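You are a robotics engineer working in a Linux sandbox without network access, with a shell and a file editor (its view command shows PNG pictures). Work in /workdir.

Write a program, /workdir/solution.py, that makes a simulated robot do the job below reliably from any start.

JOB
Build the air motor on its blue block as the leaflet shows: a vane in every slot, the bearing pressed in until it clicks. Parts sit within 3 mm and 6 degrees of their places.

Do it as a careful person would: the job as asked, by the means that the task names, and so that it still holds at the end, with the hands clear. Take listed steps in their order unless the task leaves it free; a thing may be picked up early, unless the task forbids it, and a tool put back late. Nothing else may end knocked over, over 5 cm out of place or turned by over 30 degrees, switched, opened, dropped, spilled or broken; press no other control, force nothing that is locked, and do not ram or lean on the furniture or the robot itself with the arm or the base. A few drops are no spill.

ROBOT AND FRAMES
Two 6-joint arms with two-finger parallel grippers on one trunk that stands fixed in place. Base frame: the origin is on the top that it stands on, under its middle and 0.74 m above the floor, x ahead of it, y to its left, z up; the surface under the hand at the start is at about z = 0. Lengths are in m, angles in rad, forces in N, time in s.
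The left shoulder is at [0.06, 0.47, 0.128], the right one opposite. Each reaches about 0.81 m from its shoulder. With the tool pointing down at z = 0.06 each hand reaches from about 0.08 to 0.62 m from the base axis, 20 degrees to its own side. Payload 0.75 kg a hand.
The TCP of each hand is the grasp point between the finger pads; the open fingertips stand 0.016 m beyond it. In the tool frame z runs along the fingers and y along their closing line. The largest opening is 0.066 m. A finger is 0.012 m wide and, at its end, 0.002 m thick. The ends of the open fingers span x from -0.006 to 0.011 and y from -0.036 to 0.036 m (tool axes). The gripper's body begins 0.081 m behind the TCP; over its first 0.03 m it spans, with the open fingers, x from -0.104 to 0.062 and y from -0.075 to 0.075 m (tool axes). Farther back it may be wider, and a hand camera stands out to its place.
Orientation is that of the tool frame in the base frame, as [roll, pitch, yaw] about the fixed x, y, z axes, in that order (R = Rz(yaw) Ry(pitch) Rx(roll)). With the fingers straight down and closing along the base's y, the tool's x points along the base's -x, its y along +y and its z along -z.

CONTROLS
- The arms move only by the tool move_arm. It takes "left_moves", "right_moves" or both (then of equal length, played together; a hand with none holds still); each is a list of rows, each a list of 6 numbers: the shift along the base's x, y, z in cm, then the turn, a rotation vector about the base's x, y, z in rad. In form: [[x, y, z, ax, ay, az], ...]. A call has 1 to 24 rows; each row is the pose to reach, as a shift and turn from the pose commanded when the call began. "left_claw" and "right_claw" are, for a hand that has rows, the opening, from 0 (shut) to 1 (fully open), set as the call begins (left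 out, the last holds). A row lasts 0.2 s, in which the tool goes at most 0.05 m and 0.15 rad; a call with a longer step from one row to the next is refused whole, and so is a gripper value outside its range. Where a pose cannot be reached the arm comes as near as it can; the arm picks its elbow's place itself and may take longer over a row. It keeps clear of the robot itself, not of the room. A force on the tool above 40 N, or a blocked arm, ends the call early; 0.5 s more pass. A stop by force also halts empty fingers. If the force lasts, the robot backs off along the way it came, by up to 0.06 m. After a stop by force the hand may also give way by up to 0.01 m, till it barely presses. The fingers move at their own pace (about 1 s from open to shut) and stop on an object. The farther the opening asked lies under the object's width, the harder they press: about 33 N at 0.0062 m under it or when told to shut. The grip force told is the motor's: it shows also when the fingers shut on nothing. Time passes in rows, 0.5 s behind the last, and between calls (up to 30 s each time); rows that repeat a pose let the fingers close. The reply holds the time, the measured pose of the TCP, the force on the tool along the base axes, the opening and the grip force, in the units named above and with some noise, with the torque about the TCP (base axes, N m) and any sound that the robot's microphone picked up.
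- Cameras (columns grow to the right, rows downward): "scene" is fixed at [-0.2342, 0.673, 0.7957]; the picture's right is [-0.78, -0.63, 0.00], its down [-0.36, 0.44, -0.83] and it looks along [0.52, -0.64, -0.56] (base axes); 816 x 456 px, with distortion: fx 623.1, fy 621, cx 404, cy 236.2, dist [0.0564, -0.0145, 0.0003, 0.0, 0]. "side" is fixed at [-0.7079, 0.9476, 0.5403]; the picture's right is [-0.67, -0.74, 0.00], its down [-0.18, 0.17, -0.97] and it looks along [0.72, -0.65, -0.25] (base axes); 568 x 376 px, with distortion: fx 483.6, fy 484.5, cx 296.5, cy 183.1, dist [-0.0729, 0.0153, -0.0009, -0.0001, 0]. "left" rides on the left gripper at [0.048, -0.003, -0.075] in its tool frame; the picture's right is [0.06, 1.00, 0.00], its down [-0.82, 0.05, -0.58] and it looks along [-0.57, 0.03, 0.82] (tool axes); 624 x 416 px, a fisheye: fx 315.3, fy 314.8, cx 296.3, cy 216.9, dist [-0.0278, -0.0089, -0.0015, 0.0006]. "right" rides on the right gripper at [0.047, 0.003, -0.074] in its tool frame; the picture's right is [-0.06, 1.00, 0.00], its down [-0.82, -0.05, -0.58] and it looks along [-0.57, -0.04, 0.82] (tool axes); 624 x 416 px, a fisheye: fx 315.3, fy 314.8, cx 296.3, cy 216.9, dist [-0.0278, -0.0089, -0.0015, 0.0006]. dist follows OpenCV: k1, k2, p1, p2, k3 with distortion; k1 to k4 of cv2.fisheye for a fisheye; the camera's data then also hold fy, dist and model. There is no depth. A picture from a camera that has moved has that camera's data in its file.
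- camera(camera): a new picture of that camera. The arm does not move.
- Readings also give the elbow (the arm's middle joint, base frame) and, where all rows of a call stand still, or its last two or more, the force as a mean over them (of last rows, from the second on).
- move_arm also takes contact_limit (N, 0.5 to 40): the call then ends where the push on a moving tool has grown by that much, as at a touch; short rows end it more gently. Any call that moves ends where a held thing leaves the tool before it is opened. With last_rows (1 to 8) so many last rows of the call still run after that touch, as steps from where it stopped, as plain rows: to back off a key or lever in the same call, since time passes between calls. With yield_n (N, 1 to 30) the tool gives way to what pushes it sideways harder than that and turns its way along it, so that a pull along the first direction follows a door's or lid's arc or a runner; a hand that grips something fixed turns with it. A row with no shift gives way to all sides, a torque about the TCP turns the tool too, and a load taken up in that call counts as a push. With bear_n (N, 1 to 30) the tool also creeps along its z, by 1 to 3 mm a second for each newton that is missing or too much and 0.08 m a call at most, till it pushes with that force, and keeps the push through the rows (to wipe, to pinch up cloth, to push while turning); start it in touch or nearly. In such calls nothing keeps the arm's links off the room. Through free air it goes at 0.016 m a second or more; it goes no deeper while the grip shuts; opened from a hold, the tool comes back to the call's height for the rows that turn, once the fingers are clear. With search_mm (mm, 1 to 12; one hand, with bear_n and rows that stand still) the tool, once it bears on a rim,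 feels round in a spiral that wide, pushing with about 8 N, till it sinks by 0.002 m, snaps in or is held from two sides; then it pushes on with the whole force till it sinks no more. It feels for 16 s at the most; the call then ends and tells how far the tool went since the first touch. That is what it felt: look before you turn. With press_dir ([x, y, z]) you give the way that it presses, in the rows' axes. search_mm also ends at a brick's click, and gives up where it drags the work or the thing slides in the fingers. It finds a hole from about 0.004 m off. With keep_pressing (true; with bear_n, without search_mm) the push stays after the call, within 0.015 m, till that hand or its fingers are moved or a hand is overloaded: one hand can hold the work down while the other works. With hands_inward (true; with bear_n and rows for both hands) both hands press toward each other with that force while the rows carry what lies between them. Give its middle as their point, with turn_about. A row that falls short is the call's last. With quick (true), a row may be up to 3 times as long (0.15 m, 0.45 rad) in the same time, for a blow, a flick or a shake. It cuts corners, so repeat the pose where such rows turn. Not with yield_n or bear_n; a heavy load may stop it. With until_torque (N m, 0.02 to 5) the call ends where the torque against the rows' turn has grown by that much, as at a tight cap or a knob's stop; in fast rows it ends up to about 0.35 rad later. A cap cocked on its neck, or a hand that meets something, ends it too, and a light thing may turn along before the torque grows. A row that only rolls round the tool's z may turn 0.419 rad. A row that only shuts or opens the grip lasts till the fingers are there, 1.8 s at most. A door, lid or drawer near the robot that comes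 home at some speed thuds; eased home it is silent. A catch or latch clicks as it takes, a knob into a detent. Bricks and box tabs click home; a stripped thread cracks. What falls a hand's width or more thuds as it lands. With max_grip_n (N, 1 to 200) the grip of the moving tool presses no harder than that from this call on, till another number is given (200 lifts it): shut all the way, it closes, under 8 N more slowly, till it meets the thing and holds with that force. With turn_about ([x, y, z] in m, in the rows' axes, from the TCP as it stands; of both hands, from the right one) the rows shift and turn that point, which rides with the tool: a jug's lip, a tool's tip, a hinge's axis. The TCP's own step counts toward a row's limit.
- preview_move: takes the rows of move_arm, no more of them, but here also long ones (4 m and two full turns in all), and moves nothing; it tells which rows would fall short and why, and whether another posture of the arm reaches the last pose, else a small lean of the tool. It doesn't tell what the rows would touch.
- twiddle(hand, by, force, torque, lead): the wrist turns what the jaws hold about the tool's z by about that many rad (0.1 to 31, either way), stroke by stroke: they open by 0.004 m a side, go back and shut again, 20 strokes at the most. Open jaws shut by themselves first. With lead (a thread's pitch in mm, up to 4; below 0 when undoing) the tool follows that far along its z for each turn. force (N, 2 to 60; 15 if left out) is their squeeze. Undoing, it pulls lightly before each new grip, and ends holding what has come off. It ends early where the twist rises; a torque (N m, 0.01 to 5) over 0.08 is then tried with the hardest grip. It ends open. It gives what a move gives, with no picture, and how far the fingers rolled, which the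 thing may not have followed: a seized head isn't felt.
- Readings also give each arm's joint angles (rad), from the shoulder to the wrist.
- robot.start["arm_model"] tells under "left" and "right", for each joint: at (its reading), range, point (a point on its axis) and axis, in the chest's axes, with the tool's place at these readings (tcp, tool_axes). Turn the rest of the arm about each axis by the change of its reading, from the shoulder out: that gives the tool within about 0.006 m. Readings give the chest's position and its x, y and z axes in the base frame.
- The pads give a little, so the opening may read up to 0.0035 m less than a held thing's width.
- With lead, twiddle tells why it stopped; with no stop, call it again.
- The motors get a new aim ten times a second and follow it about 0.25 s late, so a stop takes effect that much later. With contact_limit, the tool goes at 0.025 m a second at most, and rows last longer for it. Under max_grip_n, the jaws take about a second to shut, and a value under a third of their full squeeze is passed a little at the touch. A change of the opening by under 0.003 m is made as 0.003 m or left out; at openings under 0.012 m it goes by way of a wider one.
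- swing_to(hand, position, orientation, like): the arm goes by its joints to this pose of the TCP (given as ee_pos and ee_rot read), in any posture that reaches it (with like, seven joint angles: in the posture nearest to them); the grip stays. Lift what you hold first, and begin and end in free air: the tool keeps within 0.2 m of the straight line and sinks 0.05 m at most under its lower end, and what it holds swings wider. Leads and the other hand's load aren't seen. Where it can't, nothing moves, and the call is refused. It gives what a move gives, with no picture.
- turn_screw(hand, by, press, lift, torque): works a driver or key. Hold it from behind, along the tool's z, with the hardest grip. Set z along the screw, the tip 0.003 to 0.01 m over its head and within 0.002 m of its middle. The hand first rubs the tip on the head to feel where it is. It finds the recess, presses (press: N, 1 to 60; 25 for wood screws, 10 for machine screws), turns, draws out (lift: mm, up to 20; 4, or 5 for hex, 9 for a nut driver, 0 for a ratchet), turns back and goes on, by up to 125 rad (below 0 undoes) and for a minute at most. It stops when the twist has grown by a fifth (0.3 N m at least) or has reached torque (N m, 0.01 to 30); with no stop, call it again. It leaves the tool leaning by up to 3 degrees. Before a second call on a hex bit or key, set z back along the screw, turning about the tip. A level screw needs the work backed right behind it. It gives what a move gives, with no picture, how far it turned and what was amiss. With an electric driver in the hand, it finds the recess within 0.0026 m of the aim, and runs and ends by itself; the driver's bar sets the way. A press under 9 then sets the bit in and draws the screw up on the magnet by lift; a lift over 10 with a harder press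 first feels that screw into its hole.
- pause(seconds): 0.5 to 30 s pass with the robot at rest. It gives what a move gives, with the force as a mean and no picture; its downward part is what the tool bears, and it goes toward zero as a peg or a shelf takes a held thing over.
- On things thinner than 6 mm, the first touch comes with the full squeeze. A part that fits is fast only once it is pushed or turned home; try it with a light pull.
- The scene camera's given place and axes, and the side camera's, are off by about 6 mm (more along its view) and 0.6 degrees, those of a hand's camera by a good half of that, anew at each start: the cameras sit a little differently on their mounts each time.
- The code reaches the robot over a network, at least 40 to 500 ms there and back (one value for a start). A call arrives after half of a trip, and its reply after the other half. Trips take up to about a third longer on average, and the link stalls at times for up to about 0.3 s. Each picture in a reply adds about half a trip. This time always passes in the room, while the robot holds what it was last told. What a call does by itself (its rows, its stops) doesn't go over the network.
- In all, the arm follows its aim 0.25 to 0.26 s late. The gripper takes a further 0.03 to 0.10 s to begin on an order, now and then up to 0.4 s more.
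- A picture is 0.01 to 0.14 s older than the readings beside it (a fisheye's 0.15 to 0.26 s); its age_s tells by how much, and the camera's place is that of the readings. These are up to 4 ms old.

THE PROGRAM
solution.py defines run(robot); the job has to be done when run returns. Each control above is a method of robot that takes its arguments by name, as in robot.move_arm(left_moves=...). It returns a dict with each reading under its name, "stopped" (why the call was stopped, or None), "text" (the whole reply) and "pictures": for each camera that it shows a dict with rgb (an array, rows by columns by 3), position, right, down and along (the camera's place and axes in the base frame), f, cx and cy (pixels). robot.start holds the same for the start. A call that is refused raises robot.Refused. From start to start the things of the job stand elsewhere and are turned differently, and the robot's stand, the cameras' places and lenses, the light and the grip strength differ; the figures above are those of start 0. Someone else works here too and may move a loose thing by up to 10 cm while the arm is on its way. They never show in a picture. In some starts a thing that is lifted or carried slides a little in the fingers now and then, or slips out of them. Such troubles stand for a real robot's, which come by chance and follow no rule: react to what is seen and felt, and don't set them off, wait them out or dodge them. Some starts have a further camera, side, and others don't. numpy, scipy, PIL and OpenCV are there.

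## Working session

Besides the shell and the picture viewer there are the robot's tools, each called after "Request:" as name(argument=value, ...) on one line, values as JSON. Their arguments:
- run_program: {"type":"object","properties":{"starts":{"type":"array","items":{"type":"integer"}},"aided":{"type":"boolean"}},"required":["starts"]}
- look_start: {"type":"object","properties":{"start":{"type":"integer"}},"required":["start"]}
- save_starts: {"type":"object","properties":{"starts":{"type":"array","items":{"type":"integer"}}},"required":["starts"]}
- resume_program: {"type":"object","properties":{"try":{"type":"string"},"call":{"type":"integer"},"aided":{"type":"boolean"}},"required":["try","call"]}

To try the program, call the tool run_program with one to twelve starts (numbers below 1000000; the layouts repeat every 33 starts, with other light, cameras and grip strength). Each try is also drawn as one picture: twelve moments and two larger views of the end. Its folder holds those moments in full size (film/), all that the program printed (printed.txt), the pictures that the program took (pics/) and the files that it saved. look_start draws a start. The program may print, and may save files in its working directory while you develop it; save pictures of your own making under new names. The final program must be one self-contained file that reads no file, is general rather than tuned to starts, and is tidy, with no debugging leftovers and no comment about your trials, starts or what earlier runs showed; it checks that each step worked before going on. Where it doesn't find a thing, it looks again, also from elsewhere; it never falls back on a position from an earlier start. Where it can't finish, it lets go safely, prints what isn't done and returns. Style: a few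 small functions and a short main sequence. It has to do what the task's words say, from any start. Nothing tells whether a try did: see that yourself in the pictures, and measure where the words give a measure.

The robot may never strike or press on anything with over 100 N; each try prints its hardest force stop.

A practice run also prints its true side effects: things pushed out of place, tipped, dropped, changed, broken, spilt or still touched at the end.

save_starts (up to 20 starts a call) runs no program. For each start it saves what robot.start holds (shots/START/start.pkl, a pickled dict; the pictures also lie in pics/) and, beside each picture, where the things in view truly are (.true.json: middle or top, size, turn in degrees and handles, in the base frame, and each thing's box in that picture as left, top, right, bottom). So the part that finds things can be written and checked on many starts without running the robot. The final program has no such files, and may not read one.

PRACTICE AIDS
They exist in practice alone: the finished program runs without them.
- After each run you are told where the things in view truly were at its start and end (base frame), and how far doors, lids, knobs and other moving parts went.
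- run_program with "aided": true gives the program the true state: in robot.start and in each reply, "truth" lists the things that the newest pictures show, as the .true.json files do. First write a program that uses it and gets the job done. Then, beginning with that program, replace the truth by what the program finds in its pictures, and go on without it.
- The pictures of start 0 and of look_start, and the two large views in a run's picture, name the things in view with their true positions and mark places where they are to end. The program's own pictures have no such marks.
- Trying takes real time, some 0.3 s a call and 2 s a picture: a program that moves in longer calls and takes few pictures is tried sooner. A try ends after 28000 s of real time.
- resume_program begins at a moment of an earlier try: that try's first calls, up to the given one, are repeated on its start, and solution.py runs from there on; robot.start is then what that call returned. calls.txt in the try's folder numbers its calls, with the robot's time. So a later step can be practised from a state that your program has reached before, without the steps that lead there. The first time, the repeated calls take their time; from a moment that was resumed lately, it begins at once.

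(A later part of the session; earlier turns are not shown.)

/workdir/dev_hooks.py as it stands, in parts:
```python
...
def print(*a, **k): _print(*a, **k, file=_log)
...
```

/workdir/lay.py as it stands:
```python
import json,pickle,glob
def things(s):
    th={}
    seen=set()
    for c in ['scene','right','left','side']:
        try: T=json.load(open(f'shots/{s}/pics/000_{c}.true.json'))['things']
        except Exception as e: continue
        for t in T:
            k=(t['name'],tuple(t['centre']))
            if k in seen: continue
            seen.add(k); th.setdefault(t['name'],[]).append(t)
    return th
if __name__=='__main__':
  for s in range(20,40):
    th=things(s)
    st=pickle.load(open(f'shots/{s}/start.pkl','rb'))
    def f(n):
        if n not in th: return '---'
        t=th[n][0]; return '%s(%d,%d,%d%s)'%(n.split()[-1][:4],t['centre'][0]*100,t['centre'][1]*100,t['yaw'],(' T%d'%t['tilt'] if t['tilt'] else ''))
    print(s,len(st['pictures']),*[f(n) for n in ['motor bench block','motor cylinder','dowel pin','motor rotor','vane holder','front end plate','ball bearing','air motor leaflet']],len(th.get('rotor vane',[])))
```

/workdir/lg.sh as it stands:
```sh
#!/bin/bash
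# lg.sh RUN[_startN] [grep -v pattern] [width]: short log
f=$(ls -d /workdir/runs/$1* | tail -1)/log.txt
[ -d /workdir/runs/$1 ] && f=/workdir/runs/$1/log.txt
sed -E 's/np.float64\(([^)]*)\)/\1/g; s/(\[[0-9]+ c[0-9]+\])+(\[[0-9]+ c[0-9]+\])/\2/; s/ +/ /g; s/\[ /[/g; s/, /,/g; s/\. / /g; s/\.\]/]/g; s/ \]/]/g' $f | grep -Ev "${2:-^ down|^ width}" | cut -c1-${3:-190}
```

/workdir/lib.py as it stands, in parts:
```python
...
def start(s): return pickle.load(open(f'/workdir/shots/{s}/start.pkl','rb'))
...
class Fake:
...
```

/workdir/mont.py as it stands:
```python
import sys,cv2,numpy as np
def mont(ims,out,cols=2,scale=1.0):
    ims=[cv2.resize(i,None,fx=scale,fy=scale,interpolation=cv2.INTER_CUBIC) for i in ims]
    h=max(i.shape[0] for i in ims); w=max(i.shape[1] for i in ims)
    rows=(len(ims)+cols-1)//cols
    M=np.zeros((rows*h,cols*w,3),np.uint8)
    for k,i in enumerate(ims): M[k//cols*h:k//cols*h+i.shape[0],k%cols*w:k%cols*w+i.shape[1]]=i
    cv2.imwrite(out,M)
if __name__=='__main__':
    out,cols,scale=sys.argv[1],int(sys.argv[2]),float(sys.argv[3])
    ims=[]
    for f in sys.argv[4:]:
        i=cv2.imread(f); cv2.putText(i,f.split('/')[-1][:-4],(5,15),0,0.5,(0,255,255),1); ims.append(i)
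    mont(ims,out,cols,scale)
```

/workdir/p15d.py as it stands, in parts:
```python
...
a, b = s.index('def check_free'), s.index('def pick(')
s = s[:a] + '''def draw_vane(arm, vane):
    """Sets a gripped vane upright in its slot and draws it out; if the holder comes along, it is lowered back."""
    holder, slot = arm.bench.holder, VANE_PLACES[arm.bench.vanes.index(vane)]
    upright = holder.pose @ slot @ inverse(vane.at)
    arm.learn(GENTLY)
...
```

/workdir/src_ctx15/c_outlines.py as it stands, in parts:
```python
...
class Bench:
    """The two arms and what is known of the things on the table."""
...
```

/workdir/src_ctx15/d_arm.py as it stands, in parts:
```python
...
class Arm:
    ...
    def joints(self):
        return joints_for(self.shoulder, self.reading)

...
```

```bash
cd /workdir && cat src/e_finding.py
```

```text
# ---------------------------------------------------------------- finding things

TABLE = np.array([(-0.2, -0.62), (0.68, 0.4)])
OUTLOOKS = ((0.22, -0.46), (0.37, -0.47), (0.48, -0.33), (0.28, -0.3), (0.11, -0.31), (0.07, -0.18), (0.3, -0.14),
            (0.14, -0.08), (0.11, 0.31), (0.26, 0.29), (0.36, 0.18), (0.3, 0.05), (0.14, 0.17), (-0.06, 0.09))
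LEAFLET_BLUES = {0.94: '000000000', 0.81: '000000000', 0.68: '242111100', 0.58: '142212121',
                 0.44: '000000000', 0.29: '000012332', 0.17: '121013332', 0.03: '000000000'}
VIEWS = ((0.17, 0, 0), (0.13, 0, 0.4), (0.12, 0.8, 0), (0.12, -0.8, 0), (0.1, 0.3, -0.2), (0.1, -0.3, 0.2))


def search(picture, thing, area, count=3):
    """The best places (score, pose) for a thing's pattern in an area of the table."""
    pattern, step = np.vstack(thing.pattern), thing.step
    rim = int(np.linalg.norm(pattern[:, :2], axis=1).max() / step) + 2
    xs, ys = [np.arange(low - rim * step, high + rim * step, step) for low, high in np.transpose(area)]
    kinds, kind_of = np.unique(pattern[:, [2, 6, 7, 8]], axis=0, return_inverse=True)
    falls = []
    for z, *colour in kinds:
        uv = picture.pixels(apply(inverse(picture.eye), np.stack(np.meshgrid(xs, ys, z, indexing='ij'), -1)[:, :, 0]))
        plan = cv2.GaussianBlur(picture.sample(np.log(picture.rgb + 12) @ np.float32(colour), uv), (0, 0), 0.8)
        fall = -np.array(np.gradient(plan)) * cv2.erode(picture.sample(picture.mask, uv), np.ones((5, 5)))
        falls.append(fall / (np.hypot(*fall) + 0.025))
    best = np.full((len(xs) - 2 * rim, len(ys) - 2 * rim), -1.0)
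    best_turn = np.zeros(best.shape)
    for turn in thing.turns:
        score = np.zeros(best.shape, np.float32)
        for (x, y, _, tx, ty, *_), kind in zip(placed(spin(turn), pattern).tolist(), kind_of.ravel()):
            i, j = rim + round(x / step), rim + round(y / step)
            fall = falls[kind][:, i:i + best.shape[0], j:j + best.shape[1]]
            score += ty * fall[0] - tx * fall[1]
        best_turn[score > best] = turn
        best = np.maximum(best, score)
    places = []
    for _ in range(count):
        i, j = np.unravel_index(np.argmax(best), best.shape)
        places.append((best[i, j] / len(pattern), flat(xs[i + rim], ys[j + rim], best_turn[i, j])))
        cv2.circle(best, (int(j), int(i)), int(0.03 / step), -1, -1)
    return places


def around(point, reach):
    return np.clip(point[:2] + np.array([[-reach], [reach]]), *TABLE)


def turn_anew(picture, thing):
    """Turns a thing so that its mark, if it has one, lies where a spot stands out most from an even surround."""
    if thing.mark:
        middle, radius, step = thing.mark
        turns = np.arange(-0.35, 0.35, step) if thing.held else np.arange(0, TURN - 1e-6, step)
        rings = np.vstack([arc(middle, radius * k, ANY, 12) for k in (0.4, 0.9, 1.5)])
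        frame = inverse(picture.eye) @ thing.pose
        uv = picture.pixels(np.array([apply(frame @ spin(turn), rings[:, :3]) for turn in turns]))
        colours = np.log(picture.sample(picture.rgb, uv) + 12)
        unlike = np.abs(colours - np.median(colours[:, 24:], 1, keepdims=True)).sum(-1)
        score = unlike[:, :24].mean(1) - 2 * unlike[:, 24:].mean(1) - 9 * (1 - picture.sample(picture.mask, uv).min(1))
        LASTSCORE[:] = [turns, score]  #D
        if score.max() > 0.15 or not thing.held:
            thing.at = thing.at @ spin(turns[np.argmax(score)])
        thing.cov = thing.cov + np.diag([0, 0, 0, 0, 0, 0.02 ** 2])


def reachable(arm, T):
    q = arm.readings_for(T)
    return bool(np.all((q > LOWEST + [0.08, 0.08, 0.65, 0.08, 0.08, 0.08]) & (q < HIGHEST - 0.05)))


def look_at(arm, point, distance, yaw=0.0, lean=0.0):
    """Points the hand at a place from a distance, past what it holds, leaning outwards or standing off as far as it must."""
    outward, obstacles = bearing_of(point - arm.shoulder), arm.bench.obstacles()
    past = np.array([0.04, 0.12 * np.sign(arm.shoulder[1]), -0.06]) * len(arm.bench.carried)
    for further in (0, 0.04, 0.09, 0.15):
        for more in np.arange(0, 1.05 - lean, 0.1):
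            aimed = pose(point) @ spin(outward) @ pose(turn=(0, -more, 0)) @ pointing_down(yaw, lean)
            T = aimed @ pose(past) @ up(-distance - further)
            if reachable(arm, T) and reachable(arm, up(0.025) @ T) and T[2, 3] > 0.12 \
                    and arm.clearance(arm.readings_for(T), obstacles) > 0.035:
                arm.travel(T)
                return True
    return False


def snapshot(*objects):
    return [(item, dict(vars(item))) for item in objects]


def recall(states):
    for item, state in states:
        vars(item).update(state)


def best_guess(arm, picture, things, guesses, least, reaches):
    """Fits the things from each guess at the held or else the lowest one's pose; keeps the best if it beats a least share.

    A held thing has to fit the better, the farther it would have moved in the fingers.
    """
    thing, before = things[-1 if things[-1].held else 0], snapshot(arm, picture, *things)
    fits, former = [(least, before)], thing.at
    for at in guesses:
        if max(share for share, _ in fits) < 0.9:
            recall(before)
            thing.at = at
            thing.doubt(1 if thing.held else 2)
            arm.look(picture, things, reaches)
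            turn_anew(picture, thing)
            arm.look(picture, things, NEAR)
            score = thing.clarity - np.abs(miss(thing.at, former)) @ [0, 0, 10, 0.5, 0] if thing.held else thing.share
            fits.append((score, snapshot(arm, picture, *things)))
    if len(fits) > 1 and (least < 0.9 or not thing.held): print(' guesses', thing.name, [round(f[0], 2) for f in fits])  #D
    best = max(fits, key=first)[1]
    recall(best)
    return best is not before


def facing(thing, at, yaw):
    """A pose or, for a thing that looks alike from both ends, its half turn if that is nearer to a yaw."""
    return at @ spin(np.pi * (thing.turns[-1] < np.pi and abs(wrap(yaw_of(at) - yaw)) > np.pi / 2))


def clear_view(arm):
    """A new picture, masked where the hand holds something."""
    picture = arm.picture()
    for part in arm.bench.carried:
        picture.blank(part.points)
    return picture


def spot(arm, thing, reach):
    """Seeks a loose thing in a new picture, within reach of where it was."""
    picture, yaw = clear_view(arm), yaw_of(thing.at)
    places = [at for score, at in search(picture, thing, around(thing.at[:3, 3], reach)) if score > 0.25]
    guesses = [guess for at in places for guess in (facing(thing, at, yaw), flat(*at[:2, 3], yaw))]
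    if any(np.linalg.norm((at - thing.at)[:2, 3]) < 0.02 for at in places):
        guesses.append(thing.at)
    before = thing.at  #D
    found = best_guess(arm, picture, arm.bench.stack if thing is arm.bench.block else [thing], guesses, 0.6, NEAR)
    print(' spot', thing.name, found, thing.seen, thing.fitting, (thing.at - before)[:2, 3] * 1e3, off_truth(thing))  #D
    return found


def look_for(bench, thing, distance, reach, yaw=0.0):
    """Looks for a loose thing where it was; the long vane holder is to lie across the picture, so that both ends show."""
    point, arm = apply(thing.pose, [0, 0, 0.03]), bench.nearest(thing.pose[:3, 3])
    across = wrap(yaw_of(thing.pose) + np.pi / 2 - bearing_of(point - arm.shoulder), np.pi)
    return look_at(arm, point, distance, yaw + across * (thing is bench.holder)) and spot(arm, thing, reach)


def locate(bench, thing):
    """Finds a loose thing anew: from close by, from further off if it is not there, and at last on the whole table."""
    for distance, reach, yaw in ((0.1, 0.04, 0), (0.22, 0.13, 0), (0.2, 0.13, 1)) if thing.known else ():
        if look_for(bench, thing, distance, reach, yaw) and (reach < 0.1 or look_for(bench, thing, 0.1, 0.02)):
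            return
    survey(bench, [thing])


def outlook(bench, point, yaw):
    arm = bench.nearest(point)
    return [(point, clear_view(arm))] if look_at(arm, point, 0.28, yaw, -0.15) else []


def seek(bench, thing, views, yaw):
    """Checks the likeliest places in the views from close by."""
    places, tried = [], []
    for point, picture in views:
        for other in bench.things:
            if other.known and other.parent is None and other not in bench.stack[:-2]:
                picture.blank(other.points)
        places += search(picture, thing, around(point, 0.27))
    print('seek', thing.name, [(int(s * 100), near_truth(thing, at)) for s, at in sorted(places, key=lambda place: -place[0])[:5]])  #D
    for _, at in sorted(places, key=lambda place: -place[0]):
        if len(tried) < 4 and all(np.linalg.norm((at - other)[:2, 3]) > 0.02 for other in tried):
            tried.append(at)
            if look_for(bench, thing.put(None, facing(thing, at, yaw), LYING), 0.1, 0.025):
                return
    thing.put(None, None, LYING)


def survey(bench, things):
    """Looks over the whole table for the things, and once more with the hands turned."""
    before, yaws = snapshot(*things), [yaw_of(thing.pose) if thing.known else 0 for thing in things]
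    for thing in things:
        thing.put(None, None, LYING)
    for yaw in (0, 0.9):
        views = [view for x, y in OUTLOOKS for view in outlook(bench, np.array([x, y, 0]), yaw)]
        checkpoint('views%d' % DEV['calls'], dict(bench=bench, views=small(views)))  #D
        for thing, former in zip(things, yaws):
            if not thing.known:
                seek(bench, thing, views, former)
            for fallen in thing.fallen:
                if not thing.known:
                    seek(bench, fallen, views, former)
                    thing.put(fallen, fallen.laid, np.zeros(6))
        if all(thing.known for thing in things):
            return
    lost = [(thing, state) for thing, state in before if not thing.known]
    recall(lost)
    raise Trouble('the ' + ' and the '.join(thing.name for thing, _ in lost) + ' cannot be found')


def camera_seat(arm, fingers):
    """How the hand's camera sits on its mount, as far as the fingers' outline tells; with the covariance."""
    picture, cov, fits = Picture(arm.robot.start['pictures'][arm.side]), np.diag([3, 3, 6, 6, 6, 6]) ** 2 * 1e-6, []
    for shift in product((0, -0.004, 0.004), (0, -0.004, 0.004), [0]):
        x, after, counts = adjust(picture, [fingers], lambda x: [inverse(arm.mount @ pose(shift + x[:3], x[3:]))], cov, WIDE)
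        fits.append((counts[0][1] - 500 * np.linalg.norm(shift), x + [*shift, 0, 0, 0], after))
    print('seat', [round(f[0]) for f in fits], max(fits, key=first)[1] * 1e3)  #D
    return max(fits, key=first)[1:]


def calibrate(arm, block):
    """Learns the arm's joint offsets and its camera's seat from several views of the block and of the fingers."""
    fingers = Thing('fingers', lambda eye: fingers_outline(arm.opening)).put(arm, np.eye(4), np.zeros(6))
    seat, cov = camera_seat(arm, fingers)
    cov = block_diag(np.diag([20, 4, 15, 30, 30, 60, 2, 8]) ** 2 * 1e-6, cov, np.diag([20, 20, 0.1, 1, 1, 100]) ** 2 * 1e-6)
    arm.errors, good = np.append(np.zeros(8), seat), 0
    for view in VIEWS:
        if not look_at(arm, apply(block.pose, [0, 0, 0.034]), *view):
            continue
        picture = arm.picture(False)
        if not good:
            block.at = search(picture, block, around(block.pose[:3, 3], 0.12))[0][1]
        x, after, counts = adjust(
            picture, [block, fingers],
            lambda x: arm.frames([block, fingers], arm.errors + x[:14], x[20:], np.append(x[14:20], np.zeros(6))),
            block_diag(cov, np.eye(6) * 0.0012 ** 2), WIDE)
        print('calibrate', counts, np.round((arm.errors + x[:14]) * 1e3).astype(int))  #D
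        if counts[0][1] > max(60, 0.72 * counts[0][0]):
            arm.errors, block.at, cov, good = arm.errors + x[:14], block.shifted(x[14:20]), after[:20, :20], good + 1
            picture.eye = arm.eye_at(arm.hand_at(arm.joints + x[20:], arm.errors), arm.errors)
            turn_anew(picture, block)
    return block.put(None, block.at, LYING).at if good > 3 else None


def agree(arms, places):
    """Turns each arm's zero about its shoulder so that both find the block at the same place."""
    swings = [[*np.cross([0, 0, 1], at[:3, 3] - arm.shoulder)[:2], 0.3] for arm, at in zip(arms, places)]
    apart = [*(places[1] - places[0])[:2, 3], 0.3 * wrap(yaw_of(inverse(places[0]) @ places[1]), np.pi), 0, 0]
    turns = np.linalg.lstsq(np.vstack([np.transpose(swings) * [1, -1], 0.1 * np.eye(2)]), apart, rcond=None)[0]
    for arm, turn in zip(arms, turns):
        arm.errors[0] += turn


def search_leaflet(picture, turn):
    """The best place (likeness, pose) for the leaflet's blue drawings on white paper, if it is turned that way."""
    spots = np.array(list(product(*[np.arange(low, high, 0.01) for low, high in TABLE.T], [0])))
    points = spots[:, None] + apply(spin(turn), leaflet_rows(225, LEAFLET_BLUES, 9)[:, :3])
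    uv = picture.pixels(apply(inverse(picture.eye), points))
    blues = picture.sample(cv2.GaussianBlur(np.log(picture.rgb + 12) @ np.float32(BLUE), (0, 0), 6), uv)
    seen, printed = picture.sample(picture.mask, uv) + 1e-6, np.array(list(''.join(LEAFLET_BLUES.values())), float)
    a, b = [seen * (shade - np.mean(seen * shade, 1)[:, None] / seen.mean(1)[:, None]) for shade in (blues, printed)]
    likeness = np.mean(a * b, 1) / ((a.std(1) + 0.005) * printed.std())
    return likeness.max(), pose(spots[np.argmax(likeness)]) @ spin(turn)


def spot_leaflet(leaflet, picture):
    """Takes the leaflet's place from a picture that shows it clearly; tells whether this one does."""
    likeness, at = max(map(partial(search_leaflet, picture), leaflet.turns), key=first)
    print('leaflet', round(likeness, 2), near_truth(leaflet, at))  #D
    return likeness > 0.68 and leaflet.put(None, at, LYING).known


def find_leaflet(bench):
    """Finds the leaflet from high above, so that the arms keep clear of it."""
    for (x, y), arm in product(((0.42, 0.14), (0.33, 0.1), (0.45, 0.25)), bench.arms):
        point = np.array([x, y * np.sign(arm.shoulder[1]), 0])
        if look_at(arm, point, 0.56, 0, 0.6) and spot_leaflet(bench.leaflet, arm.picture()):
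            break
    if not bench.leaflet.known:
        raise Trouble('the leaflet cannot be found')


def overview(bench):
    """Finds the block and the leaflet roughly with the scene camera, before and after the arms make way."""
    places = []
    for _ in range(2):
        scene = Picture(bench.robot.camera(camera='scene')['pictures']['scene'])
        places += search(scene, bench.block, TABLE)
        bench.block.put(None, max(places, key=first)[1], LYING)
        spot_leaflet(bench.leaflet, scene)
        print('overview', off_truth(bench.block))  #D
        for arm in bench.arms:
            arm.park()
    if not bench.leaflet.known:
        find_leaflet(bench)


def get_bearings(bench):
    """Calibrates both arms on the block, and then measures the block and the leaflet anew."""
    block = bench.block
    arms = sorted(bench.arms, key=lambda arm: -np.linalg.norm(arm.shoulder - block.pose[:3, 3]))
    places = [calibrate(arm, block) for arm in arms]
    if any(at is None for at in places):
        survey(bench, [block])
        raise Trouble('the block cannot be measured')
    agree(arms, places)
    block.mark = None
    locate(bench, block)
    find_leaflet(bench)
    print('leaflet', off_truth(bench.leaflet))  #D


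def find_parts(bench):
    survey(bench, [thing for thing in bench.loose if not thing.known])
```

```bash
cd /workdir && cat src/a_geometry.py | sed -n 1,115p; cat runs/077_start224/moves.txt | cut -c1-220 | head; cat runs/077_start224/calls.txt | cut -c1-200 | head -8; cat lib.py
```

```text
"""Builds the air motor on its blue block: pin and cylinder, rotor, six vanes, front plate, bearing."""
import re
from contextlib import suppress
from functools import partial
from itertools import product, takewhile
from operator import itemgetter

import cv2
import numpy as np
from scipy.linalg import block_diag
from scipy.spatial import KDTree
from scipy.spatial.transform import Rotation

MM = 1e-3
TURN = 2 * np.pi
first = itemgetter(0)


class Trouble(Exception):
    """A step could not be finished."""


class OutOfReach(Trouble):
    """No grip takes a part from where it stands to its place."""


class Slid(Trouble):
    """The held part has moved far in the fingers."""


# ---------------------------------------------------------------- poses

def pose(shift=(0, 0, 0), turn=(0, 0, 0)):
    """Homogeneous matrix from a shift and a rotation vector."""
    T = np.eye(4)
    T[:3, :3] = cv2.Rodrigues(np.array(turn, float))[0]
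    T[:3, 3] = shift
    return T


def flat(x, y, yaw, z=0.0):
    return pose((x, y, z), (0, 0, yaw))


def up(height):
    return pose((0, 0, height))


def spin(yaw):
    return pose(turn=(0, 0, yaw))


def inverse(T):
    U = np.eye(4)
    U[:3, :3] = T[:3, :3].T
    U[:3, 3] = -T[:3, 3] @ T[:3, :3]
    return U


def apply(T, points):
    return np.asarray(points, float) @ T[:3, :3].T + T[:3, 3]


def turn_of(T):
    return Rotation.from_matrix(T[:3, :3]).as_rotvec()


def yaw_of(T):
    return np.arctan2(T[1, 0] - T[0, 1], T[0, 0] + T[1, 1])


def tilt_of(T):
    return np.arccos(np.clip(T[2, 2], -1, 1))


def bearing_of(vector):
    return np.arctan2(vector[1], vector[0])


def wrap(angle, period=TURN):
    return (angle + period / 2) % period - period / 2


def pointing_down(yaw, lean=0.0):
    """Tool orientation whose camera looks towards yaw; the fingers lean that way by lean."""
    return spin(yaw) @ pose(turn=(0, np.pi - lean, 0))


# ---------------------------------------------------------------- arm geometry

UPPER_ARM, FOREARM, HAND = np.array([0.06, 0, 0.3]), 0.3, 0.2
LOWEST = np.array([-3.0, -1.25, 0.25, -2.9, 0.2, -2.95])
HIGHEST = np.array([3.0, 1.19, 3.0, 2.9, 2.14, 2.95])


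def tool_at(shoulder, q):
    """TCP pose for the six joint angles."""
    upper = pose(shoulder, (0, 0, q[0])) @ pose(turn=(0, q[1], 0))
    wrist = upper @ pose(UPPER_ARM, (0, q[2], 0)) @ pose((0, 0, FOREARM), (0, 0, q[3])) @ pose(turn=(0, q[4], 0))
    return wrist @ pose((0, 0, HAND), (0, 0, q[5]))


def joints_for(shoulder, T):
    """Joint angles (elbow up) for a TCP pose; NaN where it is out of reach."""
    w = T[:3, 3] - HAND * T[:3, 2] - shoulder
    d, upper = np.linalg.norm(w), np.linalg.norm(UPPER_ARM)
    if not 0.02 < d < upper + FOREARM:
        return np.full(6, np.nan)
    waist, slope = bearing_of(w), np.arctan2(np.hypot(w[0], w[1]), w[2])
    lift = slope - np.arccos((upper ** 2 + d * d - FOREARM ** 2) / (2 * upper * d)) - np.arctan2(*UPPER_ARM[::2])
    fore = slope + np.arccos((FOREARM ** 2 + d * d - upper ** 2) / (2 * FOREARM * d))
    M = (spin(waist) @ pose(turn=(0, fore, 0))).T @ T
    return np.array([waist, lift, fore - lift, bearing_of(M[:, 2]), tilt_of(M), np.arctan2(M[2, 1], -M[2, 0])])


(2, 'right', 10, 5.4, [-0.463, -0.499, 0.0, 1.686, 0.003, 1.902, -0.014], [7.6, -2.0, 6.5], [-0.21, -0.18, -0.02], False)
(4, 'right', 2, 6.7, [-0.463, -0.499, 0.0, 1.686, 0.003, 1.902, -0.014], [8.4, -2.4, 5.7], [-0.17, -0.19, -0.05], False)
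(5, 'right', 2, 7.7, [-0.463, -0.499, 0.0, 1.686, 0.003, 1.902, -0.014], [7.4, -1.5, 6.0], [-0.2, -0.19, -0.07], False)
(6, 'left', 2, 8.8, [1.119, 0.913, 0.0, 0.182, 0.0, 2.096, 1.119], [-0.5, -1.0, -5.1], [0.25, 0.05, 0.03], False)
(7, 'left', 2, 9.8, [1.119, 0.913, 0.0, 0.182, 0.0, 2.096, 1.119], [0.6, 0.2, -4.8], [0.26, 0.06, 0.01], False)
(10, 'right', 2, 13.9, [-0.463, -0.499, 0.0, 1.686, 0.003, 1.902, -0.014], [7.5, -1.6, 7.2], [-0.17, -0.22, -0.09], False)
(11, 'right', 2, 14.9, [-0.463, -0.499, 0.0, 1.686, 0.003, 1.902, -0.014], [7.6, -2.6, 6.2], [-0.18, -0.21, -0.07], False)
(12, 'left', 2, 15.9, [1.119, 0.913, 0.0, 0.182, 0.0, 2.096, 1.119], [0.0, 0.1, -5.5], [0.27, 0.05, 0.06], False)
(13, 'left', 2, 17.0, [1.119, 0.913, 0.0, 0.182, 0.0, 2.096, 1.119], [0.6, -0.4, -5.6], [0.26, 0.05, 0.03], False)
(16, 'right', 2, 20.8, [-0.463, -0.499, 0.0, 1.686, 0.003, 1.902, -0.014], [7.4, -2.1, 6.5], [-0.18, -0.2, -0.04], False)
1 0.1 s camera
2 5.4 s move_arm
3 5.5 s camera
4 6.7 s move_arm
5 7.7 s move_arm
6 8.8 s move_arm
7 9.8 s move_arm
8 9.9 s camera
import glob,pickle,json
LASTSCORE=[]; exec(''.join(l for f in sorted(glob.glob('/workdir/src/*.py')) for l in open(f) if not l.rstrip().endswith('#D') or 'LASTSCORE' in l))
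from mont import mont
from lay import things as true_things
np.set_printoptions(precision=2,suppress=True,linewidth=180)
def start(s): return pickle.load(open(f'/workdir/shots/{s}/start.pkl','rb'))
def draw(pic,uvs,scale=2,crop=None):
    im=cv2.resize(pic.rgb[...,::-1].astype(np.uint8),None,fx=scale,fy=scale,interpolation=cv2.INTER_CUBIC)
    for k,uv in enumerate(uvs):
        for u in uv:
            if np.all(np.abs(u)<5000): cv2.circle(im,tuple(int(x) for x in np.round((u+.5)*scale-.5)),1,[(0,255,0),(0,0,255),(0,255,255),(255,0,255)][k%4],-1)
    if crop is not None: im=im[int(crop[1]*scale):int(crop[3]*scale),int(crop[0]*scale):int(crop[2]*scale)]
    return im
def tflat(t,z=0): return flat(t['centre'][0],t['centre'][1],np.radians(t['yaw']),z)
class _U(pickle.Unpickler):
    def persistent_load(s,k): return None if k=='robot' else globals()[k[2:]]
def load(run,tag):
    st=_U(open(sorted(glob.glob(f'/workdir/runs/{run}*/state_{tag}.pkl'))[-1],'rb')).load()[0]
    for p in [v[1] for v in st.get('views',[])]+st.get('pics',[])+([st['scene']] if 'scene' in st else []): p.rgb=p.rgb.astype(np.float32); p.mask=p.mask.astype(np.float32)
    return st
class Fake:
    def __init__(s,n): s.start=start(n)
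def layout(n):
    """Bench with true places (things hidden in start pictures are taken from the same layout's other shots)."""
    b=Bench(Fake(n)); th=true_things(n)
    extra=json.load(open('/workdir/extra.json')) if glob.glob('/workdir/extra.json') else {}
    for t,name in ((b.block,'motor bench block'),(b.cylinder,'motor cylinder'),(b.rotor,'motor rotor'),(b.plate,'front end plate'),(b.bearing,'ball bearing'),(b.holder,'vane holder'),(b.leaflet,'air motor leaflet'),(b.stand,'dowel pin')):
        if name in th: t.put(None,tflat(th[name][0]),LYING); t.truth=th[name][0]
    if b.stand.at is not None:
        b.stand.at=b.stand.at@pose((-.038,0,0)); b.pin.put(b.stand,pose((.038,0,.005)),LYING)
    if b.holder.at is not None:
        for k,v in enumerate(b.vanes): v.put(b.holder,flat(0.036*(k-2.5),0,np.pi/2,0.006),LYING)
    for t, v in ((b.pin, (4, 68, 27, 24)), (b.cylinder, (58, 45, 30, 66)), (b.rotor, (12, 83, 70, 34)), (b.plate, (57.5, 12, 6.5, 66)), (b.bearing, (28, 8, 6, 46)), *[(v, (3, 44, 36, 20)) for v in b.vanes]):
        t.width, t.height, t.hold, t.opening = np.array(v) * MM
    return b
def shot(run, call):
    """camera data of a call of a run"""
    import os
    run=sorted(glob.glob('/workdir/runs/'+run+'*'))[-1]
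    calls=[int(l.split()[0]) for l in open(run+'/calls.txt') if l.split()[-1]=='camera']
    files=[f for f in sorted(glob.glob(run+'/pics/*.png'), key=lambda f: int(os.path.basename(f).split('_')[0])) if not os.path.basename(f).startswith('000')]
    f=files[calls[-len(files):].index(call)]
    d=json.load(open(f[:-4]+'.json')); d['rgb']=cv2.imread(f)[...,::-1]; return d
class Replay:
    def __init__(s,d): s.d=d
    def camera(s,camera): return dict(pictures={camera:s.d})
def goto(arm, d):
    """puts the arm's readings where a recorded picture was taken, and has its camera give that picture"""
    T = Picture(d).eye @ inverse(arm.mount)
    arm.reply = dict(arm.reply); arm.reply[arm.side + '_ee_pos'] = T[:3, 3]
    arm.reply[arm.side + '_ee_rot'] = Rotation.from_matrix(T[:3, :3]).as_euler('xyz'); arm.slack = np.zeros(6); arm.robot = Replay(d)
def side_of(run, call):
    run = sorted(glob.glob('/workdir/runs/' + run + '*'))[-1]
    return [m[1] for m in map(eval, open(run + '/moves.txt')) if m[0] < call][-1]
def fresh(b):
    class R: start = start(0)
    for t, f in zip(b.things, Bench(R).things):
        for k, v in vars(f).items():
            if k not in ('parent', 'at', 'cov', 'fallen', 'mark', 'found', 'seen', 'fitting', 'clarity'): setattr(t, k, v)
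    return b
def tr(run, call):
    st = _U(open(f'/workdir/runs/{run}/tr_{call:03d}.pkl', 'rb')).load()[0]
    fresh(st['arm'].bench); st['arm'].robot = Replay(shot(run, call)); return st['arm'], st['things']
```

Request:
save_starts(starts=[224])

```text
shots/224: start.pkl, pics/000_scene.true.json, pics/000_right.true.json, pics/000_left.true.json, pics/000_side.true.json
```

```bash
cd /workdir && cat > t80.py <<'E'
from lib import *
import os
for s in sorted(map(int, os.listdir('shots'))):
    st = start(s); b = Bench(Fake(s))
    print(s, *[(a.side[0], np.round(st[a.side+'_ee_pos'],2).tolist(), round(st[a.side+'_joint angles'][3],2), round(float(a.joints[2]),2)) for a in b.arms])
print(start(224)['left_joint angles'], start(224)['left_ee_rot']); print(start(224)['arm_model']['left'])
E
python t80.py | tr -d "'" | cut -c1-900
```

```text
0 (r, [0.29, -0.31, 0.31], 1.54, 1.54) (l, [0.4, 0.47, 0.2], 1.73, 1.73)
1 (r, [0.31, -0.36, 0.25], 1.79, 1.79) (l, [0.4, 0.47, 0.24], 1.61, 1.61)
2 (r, [0.28, -0.31, 0.35], 1.41, 1.41) (l, [0.4, 0.47, 0.2], 1.73, 1.73)
3 (r, [0.31, -0.28, 0.33], 1.35, 1.35) (l, [0.29, -0.0, 0.22], 0.39, 0.39)
4 (r, [0.32, -0.47, 0.26], 1.77, 1.77) (l, [0.4, 0.47, 0.26], 1.55, 1.55)
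5 (r, [0.27, -0.32, 0.32], 1.56, 1.56) (l, [0.4, 0.47, 0.2], 1.73, 1.73)
6 (r, [0.28, -0.31, 0.35], 1.4, 1.4) (l, [0.4, 0.47, 0.2], 1.73, 1.73)
7 (r, [0.36, -0.44, 0.25], 1.71, 1.71) (l, [0.4, 0.47, 0.24], 1.61, 1.61)
8 (r, [0.26, -0.36, 0.29], 1.76, 1.76) (l, [0.4, 0.47, 0.29], 1.42, 1.42)
9 (r, [0.4, -0.44, 0.25], 1.56, 1.56) (l, [0.29, 0.01, 0.22], 0.53, 0.53)
10 (r, [0.29, -0.3, 0.33], 1.45, 1.44) (l, [0.4, 0.47, 0.2], 1.73, 1.73)
11 (r, [0.27, -0.4, 0.28], 1.82, 1.82) (l, [0.4, 0.47, 0.27], 1.49, 1.49)
12 (r, [0.35, -0.44, 0.31], 1.51, 1.51) (l, [0.4, 0.47, 0.2], 1.73, 1.73)
13 (r, [0.32, -0.4, 0.25], 1.8, 1.8) (l, [0.4, 0.47, 0.24], 1.61, 1.61)
14 (r, [0.33, -0.34, 0.32], 1.43, 1.43) (l, [0.4, 0.47, 0.2], 1.73, 1.73)
15 (r, [0.31, -0.28, 0.34], 1.29, 1.3) (l, [0.4, 0.47, 0.2], 1.73, 1.73)
16 (r, [0.33, -0.25, 0.26], 1.5, 1.5) (l, [0.35, 0.08, 0.22], 0.92, 0.92)
17 (r, [0.34, -0.25, 0.25], 1.51, 1.52) (l, [0.29, 0.01, 0.22], 0.64, 0.64)
18 (r, [0.34, -0.48, 0.28], 1.67, 1.67) (l, [0.4, 0.47, 0.28], 1.48, 1.49)
19 (r, [0.33, -0.13, 0.22], 1.22, 1.22) (l, [0.31, 0.17, 0.25], 1.33, 1.33)
20 (r, [0.36, -0.48, 0.31], 1.47, 1.47) (l, [0.29, -0.0, 0.22], 0.38, 0.39)
21 (r, [0.3, -0.4, 0.34], 1.49, 1.49) (l, [0.4, 0.47, 0.2], 1.73, 1.73)
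22 (r, [0.34, -0.49, 0.25], 1.77, 1.77) (l, [0.4, 0.47, 0.24], 1.61, 1.61)
23 (r, [0.32, -0.16, 0.26], 1.25, 1.26) (l, [0.35, 0.08, 0.22], 0.91, 0.91)
24 (r, [0.32, -0.36, 0.32], 1.48, 1.48) (l, [0.4, 0.47, 0.2], 1.73, 1.73)
25 (r, [0.29, -0.21, 0.29], 1.36, 1.36) (l, [0.35, 0.05, 0.22], 0.58, 0.58)
26 (r, [0.35, -0.42, 0.33], 1.38, 1.38) (l, [0.4, 0.47, 0.2], 1.73, 1.73)
27 (r, [0.38, -0.33, 0.26], 1.52, 1.52) (l, [0.35, 0.06, 0.22], 0.72, 0.72)
28 (r, [0.38, -0.38, 0.29], 1.46, 1.46) (l, [0.35, 0.06, 0.24], 0.54, 0.54)
29 (r, [0.28, -0.21, 0.3], 1.35, 1.35) (l, [0.29, 0.04, 0.27], 0.48, 0.48)
30 (r, [0.4, -0.28, 0.22], 1.46, 1.46) (l, [0.35, 0.07, 0.22], 0.81, 0.81)
31 (r, [0.25, -0.39, 0.34], 1.6, 1.6) (l, [0.4, 0.47, 0.2], 1.73, 1.73)
32 (r, [0.34, -0.39, 0.26], 1.69, 1.69) (l, [0.4, 0.47, 0.25], 1.56, 1.56)
33 (r, [0.29, -0.37, 0.26], 1.8, 1.8) (l, [0.4, 0.47, 0.26], 1.55, 1.55)
34 (r, [0.28, -0.36, 0.33], 1.53, 1.53) (l, [0.39, 0.47, 0.2], 1.73, 1.74)
35 (r, [0.31, -0.41, 0.33], 1.52, 1.52) (l, [0.4, 0.47, 0.2], 1.73, 1.73)
36 (r, [0.36, -0.4, 0.29], 1.52, 1.52) (l, [0.4, 0.47, 0.29], 1.44, 1.44)
37 (r, [0.29, -0.44, 0.27], 1.81, 1.81) (l, [0.4, 0.47, 0.27], 1.5, 1.51)
38 (r, [0.38, -0.42, 0.27], 1.54, 1.54) (l, [0.4, 0.47, 0.27], 1.51, 1.52)
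39 (r, [0.31, -0.44, 0.33], 1.55, 1.55) (l, [0.29, -0.0, 0.23], 0.27, 0.28)
40 (r, [0.29, -0.39, 0.27], 1.81, 1.82) (l, [0.4, 0.47, 0.26], 1.54, 1.54)
41 (r, [0.32, -0.46, 0.3], 1.63, 1.63) (l, [0.4, 0.47, 0.2], 1.73, 1.73)
42 (r, [0.38, -0.47, 0.31], 1.41, 1.41) (l, [0.4, 0.47, 0.2], 1.73, 1.73)
43 (r, [0.31, -0.33, 0.33], 1.43, 1.43) (l, [0.4, 0.47, 0.2], 1.73, 1.73)
44 (r, [0.28, -0.35, 0.24], 1.89, 1.88) (l, [0.29, 0.0, 0.22], 0.42, 0.42)
45 (r, [0.34, -0.38, 0.31], 1.51, 1.51) (l, [0.29, -0.0, 0.22], 0.26, 0.26)
46 (r, [0.28, -0.38, 0.33], 1.6, 1.6) (l, [0.4, 0.47, 0.2], 1.73, 1.73)
47 (r, [0.35, -0.37, 0.3], 1.46, 1.46) (l, [0.4, 0.47, 0.2], 1.73, 1.73)
48 (r, [0.35, -0.32, 0.26], 1.57, 1.57) (l, [0.29, 0.02, 0.22], 0.74, 0.74)
49 (r, [0.29, -0.2, 0.31], 1.24, 1.24) (l, [0.34, 0.11, 0.22], 1.09, 1.09)
50 (r, [0.36, -0.26, 0.26], 1.43, 1.43) (l, [0.29, 0.02, 0.22], 0.66, 0.66)
51 (r, [0.41, -0.44, 0.28], 1.39, 1.39) (l, [0.29, -0.0, 0.22], 0.27, 0.23)
52 (r, [0.32, -0.14, 0.22], 1.31, 1.31) (l, [0.31, 0.18, 0.25], 1.41, 1.41)
53 (r, [0.27, -0.42, 0.33], 1.61, 1.6) (l, [0.39, 0.47, 0.2], 1.73, 1.73)
54 (r, [0.39, -0.44, 0.28], 1.49, 1.49) (l, [0.4, 0.47, 0.27], 1.5, 1.5)
55 (r, [0.3, -0.4, 0.33], 1.54, 1.54) (l, [0.39, 0.47, 0.2], 1.73, 1.73)
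56 (r, [0.3, -0.19, 0.26], 1.44, 1.43) (l, [0.35, 0.07, 0.22], 0.81, 0.81)
57 (r, [0.28, -0.35, 0.24], 1.89, 1.89) (l, [0.4, 0.47, 0.24], 1.61, 1.61)
58 (r, [0.29, -0.2, 0.31], 1.25, 1.25) (l, [0.29, 0.01, 0.22], 0.58, 0.58)
59 (r, [0.37, -0.38, 0.3], 1.44, 1.44) (l, [0.4, 0.47, 0.3], 1.39, 1.39)
60 (r, [0.34, -0.25, 0.26], 1.47, 1.47) (l, [0.35, 0.06, 0.22], 0.72, 0.72)
61 (r, [0.4, -0.42, 0.28], 1.43, 1.43) (l, [0.35, 0.05, 0.22], 0.59, 0.59)
62 (r, [0.3, -0.2, 0.3], 1.3, 1.3) (l, [0.35, 0.05, 0.22], 0.67, 0.67)
63 (r, [0.34, -0.25, 0.25], 1.5, 1.5) (l, [0.35, 0.07, 0.22], 0.85, 0.86)
64 (r, [0.33, -0.47, 0.33], 1.49, 1.49) (l, [0.4, 0.47, 0.2], 1.73, 1.73)
65 (r, [0.3, -0.4, 0.28], 1.76, 1.76) (l, [0.4, 0.47, 0.28], 1.48, 1.48)
66 (r, [0.3, -0.33, 0.32], 1.49, 1.49) (l, [0.4, 0.47, 0.2], 1.73, 1.73)
67 (r, [0.25, -0.33, 0.35], 1.49, 1.49) (l, [0.29, -0.0, 0.22], 0.37, 0.37)
68 (r, [0.36, -0.47, 0.24], 1.73, 1.73) (l, [0.4, 0.47, 0.24], 1.62, 1.62)
69 (r, [0.37, -0.34, 0.27], 1.5, 1.5) (l, [0.4, 0.47, 0.27], 1.51, 1.52)
70 (r, [0.34, -0.45, 0.29], 1.61, 1.61) (l, [0.4, 0.47, 0.29], 1.42, 1.43)
71 (r, [0.36, -0.46, 0.31], 1.49, 1.49) (l, [0.4, 0.47, 0.2], 1.73, 1.73)
72 (r, [0.3, -0.41, 0.29], 1.7, 1.7) (l, [0.4, 0.47, 0.29], 1.42, 1.42)
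73 (r, [0.28, -0.35, 0.29], 1.72, 1.72) (l, [0.4, 0.47, 0.28], 1.45, 1.45)
74 (r, [0.39, -0.45, 0.3], 1.44, 1.44) (l, [0.4, 0.47, 0.29], 1.42, 1.42)
75 (r, [0.39, -0.39, 0.25], 1.56, 1.57) (l, [0.4, 0.47, 0.25], 1.59, 1.6)
76 (r, [0.27, -0.32, 0.34], 1.5, 1.5) (l, [0.29, 0.0, 0.22], 0.45, 0.45)
199 (r, [0.29, -0.43, 0.27], 1.81, 1.81) (l, [0.4, 0.47, 0.27], 1.5, 1.5)
200 (r, [0.29, -0.3, 0.33], 1.4, 1.4) (l, [0.29, -0.0, 0.22], 0.38, 0.38)
202 (r, [0.41, -0.42, 0.26], 1.5, 1.5) (l, [0.29, -0.0, 0.22], 0.4, 0.39)
224 (r, [0.32, -0.38, 0.31], 1.56, 1.56) (l, [0.29, -0.01, 0.22], 0.17, nan)
[1.119, 0.894, 0.0, 0.171, 0.0, 2.101, 1.119] [3.121, -0.011, 3.142]
{at: [1.11928, 0.89361, 0.0, 0.17052, 0.0007, 2.10085, 1.11858], range: [[-3.05433, 3.05433], [-1.81514, 1.22173], [0.0, 0.0], [0.03491, 3.10669], [-3.05433, 3.05433], [-1.8326, 2.19911], [-3.05433, 3.05433]], point: [[0.06, 0.47, -0.048], [0.06, 0.47, 0.0], [0.06, 0.47, 0.0], [0.1783, 0.2261, 0.1416], [0.2546, 0.0687, 0.2387], [0.2928, -0.0099, 0.2872], [0.2916, -0.0078, 0.1825]], axis: [[0.0, 0.0, -1.0], [0.8998, 0.4364, 0.0], [0.0, 0.0, 0.0], [0.8998, 0.4364, 0.0], [-0.3815, 0.7867, -0.4853], [0.8999, 0.4361, -0.0005], [0.0107, -0.0208, 0.9997]], slides: [False, False, False, False, False, False, False], tcp: [0.2907, -0.0058, 0.0875], tool_axes: [[-1.0, 0.0, 0.0099], [0.0002, 0.9998, 0.0208], [-0.0099, 0.0208, -0.9997]]}
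```

View /workdir/shots/224/pics/000_scene.png

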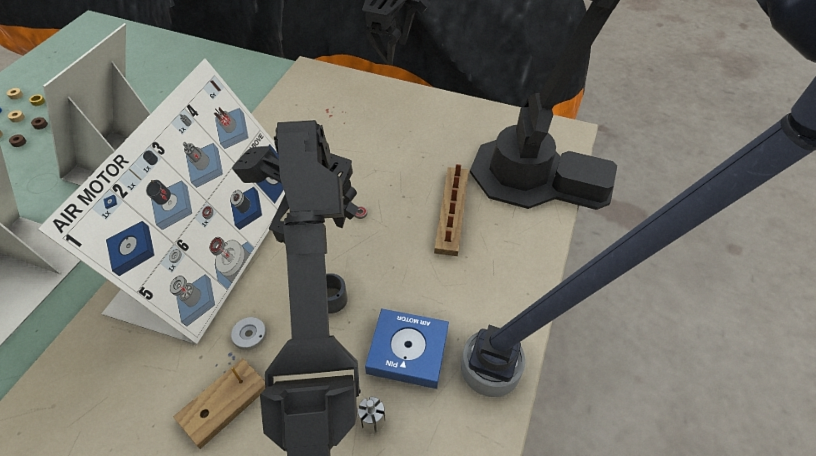

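```bash
cd /workdir && cat ovs.py; python ovs.py 4 1 400,0,800,520 077_218:43 45 49 51 53 55 58 65; ./lg.sh 077_start218 'xxx' 170 | grep -E 'calibrate|seat'
```

```text
"""ovs.py cols scale x0,y0,x1,y1 run:n ... -> v/a.png"""
import sys,cv2,glob,os
from mont import mont
if os.path.exists('v/a.png'): os.remove('v/a.png')
x0,y0,x1,y1=map(int,sys.argv[3].split(',')); ims=[]
for a in sys.argv[4:]:
    if ':' in a: r,a=a.split(':'); run=sorted(glob.glob('runs/'+r.replace('_','_start')))[-1]
    im=cv2.imread(f'{run}/ov{int(a):03d}.jpg')[y0:y1,x0:x1].copy(); cv2.putText(im,r+':'+a,(5,im.shape[0]-8),0,.7,(0,255,255),2); ims.append(im)
mont(ims,'v/a.png',int(sys.argv[1]),float(sys.argv[2]))
[9 c4]seat [76,74,74,74,73,73,74,73,73] [-1.69 0.16 5.05 2.72 1.16 7.39]
[10 c7]calibrate [(168,143,0.7539615521245246),(76,58,0.6542200466031108)] [-1 0 -4 10 -6 27 0 -1 -2 0 5 3 2 7]
[11 c9]calibrate [(168,136,0.7188217176361174),(76,61,0.6822860485289531)] [-3 -1 -4 10 -5 27 0 -1 -2 0 5 3 2 7]
[12 c11]calibrate [(161,140,0.7555986611850195),(76,43,0.4126409377640246)] [-5 -1 -5 14 -4 22 0 -1 -2 0 5 3 2 8]
[13 c14]calibrate [(168,142,0.8018869467599071),(76,41,0.4463433056523548)] [-6 -1 -4 16 -5 19 0 -1 -2 0 5 3 2 7]
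[14 c17]calibrate [(168,136,0.6985965564197201),(76,50,0.39291379222351336)] [-6 -1 -4 19 -4 14 0 -1 -2 0 5 4 3 8]
[15 c19]calibrate [(168,140,0.7799672701124397),(76,58,0.7839639623053257)] [-6 -1 -5 20 -4 13 0 -1 -2 0 5 4 3 8]
[24 c19]seat [69,67,67,52,50,46,67,66,66] [5.58 -0.14 8.77 -2.98 -1.69 7.28]
[25 c23]calibrate [(153,153,0.9498283188332403),(76,76,0.8875709768845463)] [-7 0 -5 56 -11 0 0 -1 6 0 9 -4 -2 8]
[26 c25]calibrate [(157,152,0.9048911106179194),(76,76,0.8875422617957732)] [-5 -1 -3 56 -11 37 0 -1 6 0 9 -4 -2 8]
[27 c27]calibrate [(154,154,0.9503395016419965),(76,73,0.7493031676411339)] [-1 -2 -3 57 -11 34 0 -1 6 0 9 -4 -2 8]
[28 c30]calibrate [(156,156,0.9521690749844816),(76,76,0.8864083979782323)] [-2 -2 -3 58 -10 33 0 -1 6 0 9 -4 -2 8]
[29 c32]calibrate [(153,153,0.9441883959442972),(76,76,0.8866386167849867)] [-2 -2 -3 58 -10 30 0 -1 6 0 9 -4 -2 8]
[30 c34]calibrate [(154,154,0.9540219484908908),(76,76,0.8875285187690897)] [-3 -1 -4 59 -10 32 0 -1 6 0 9 -4 -3 8]
```

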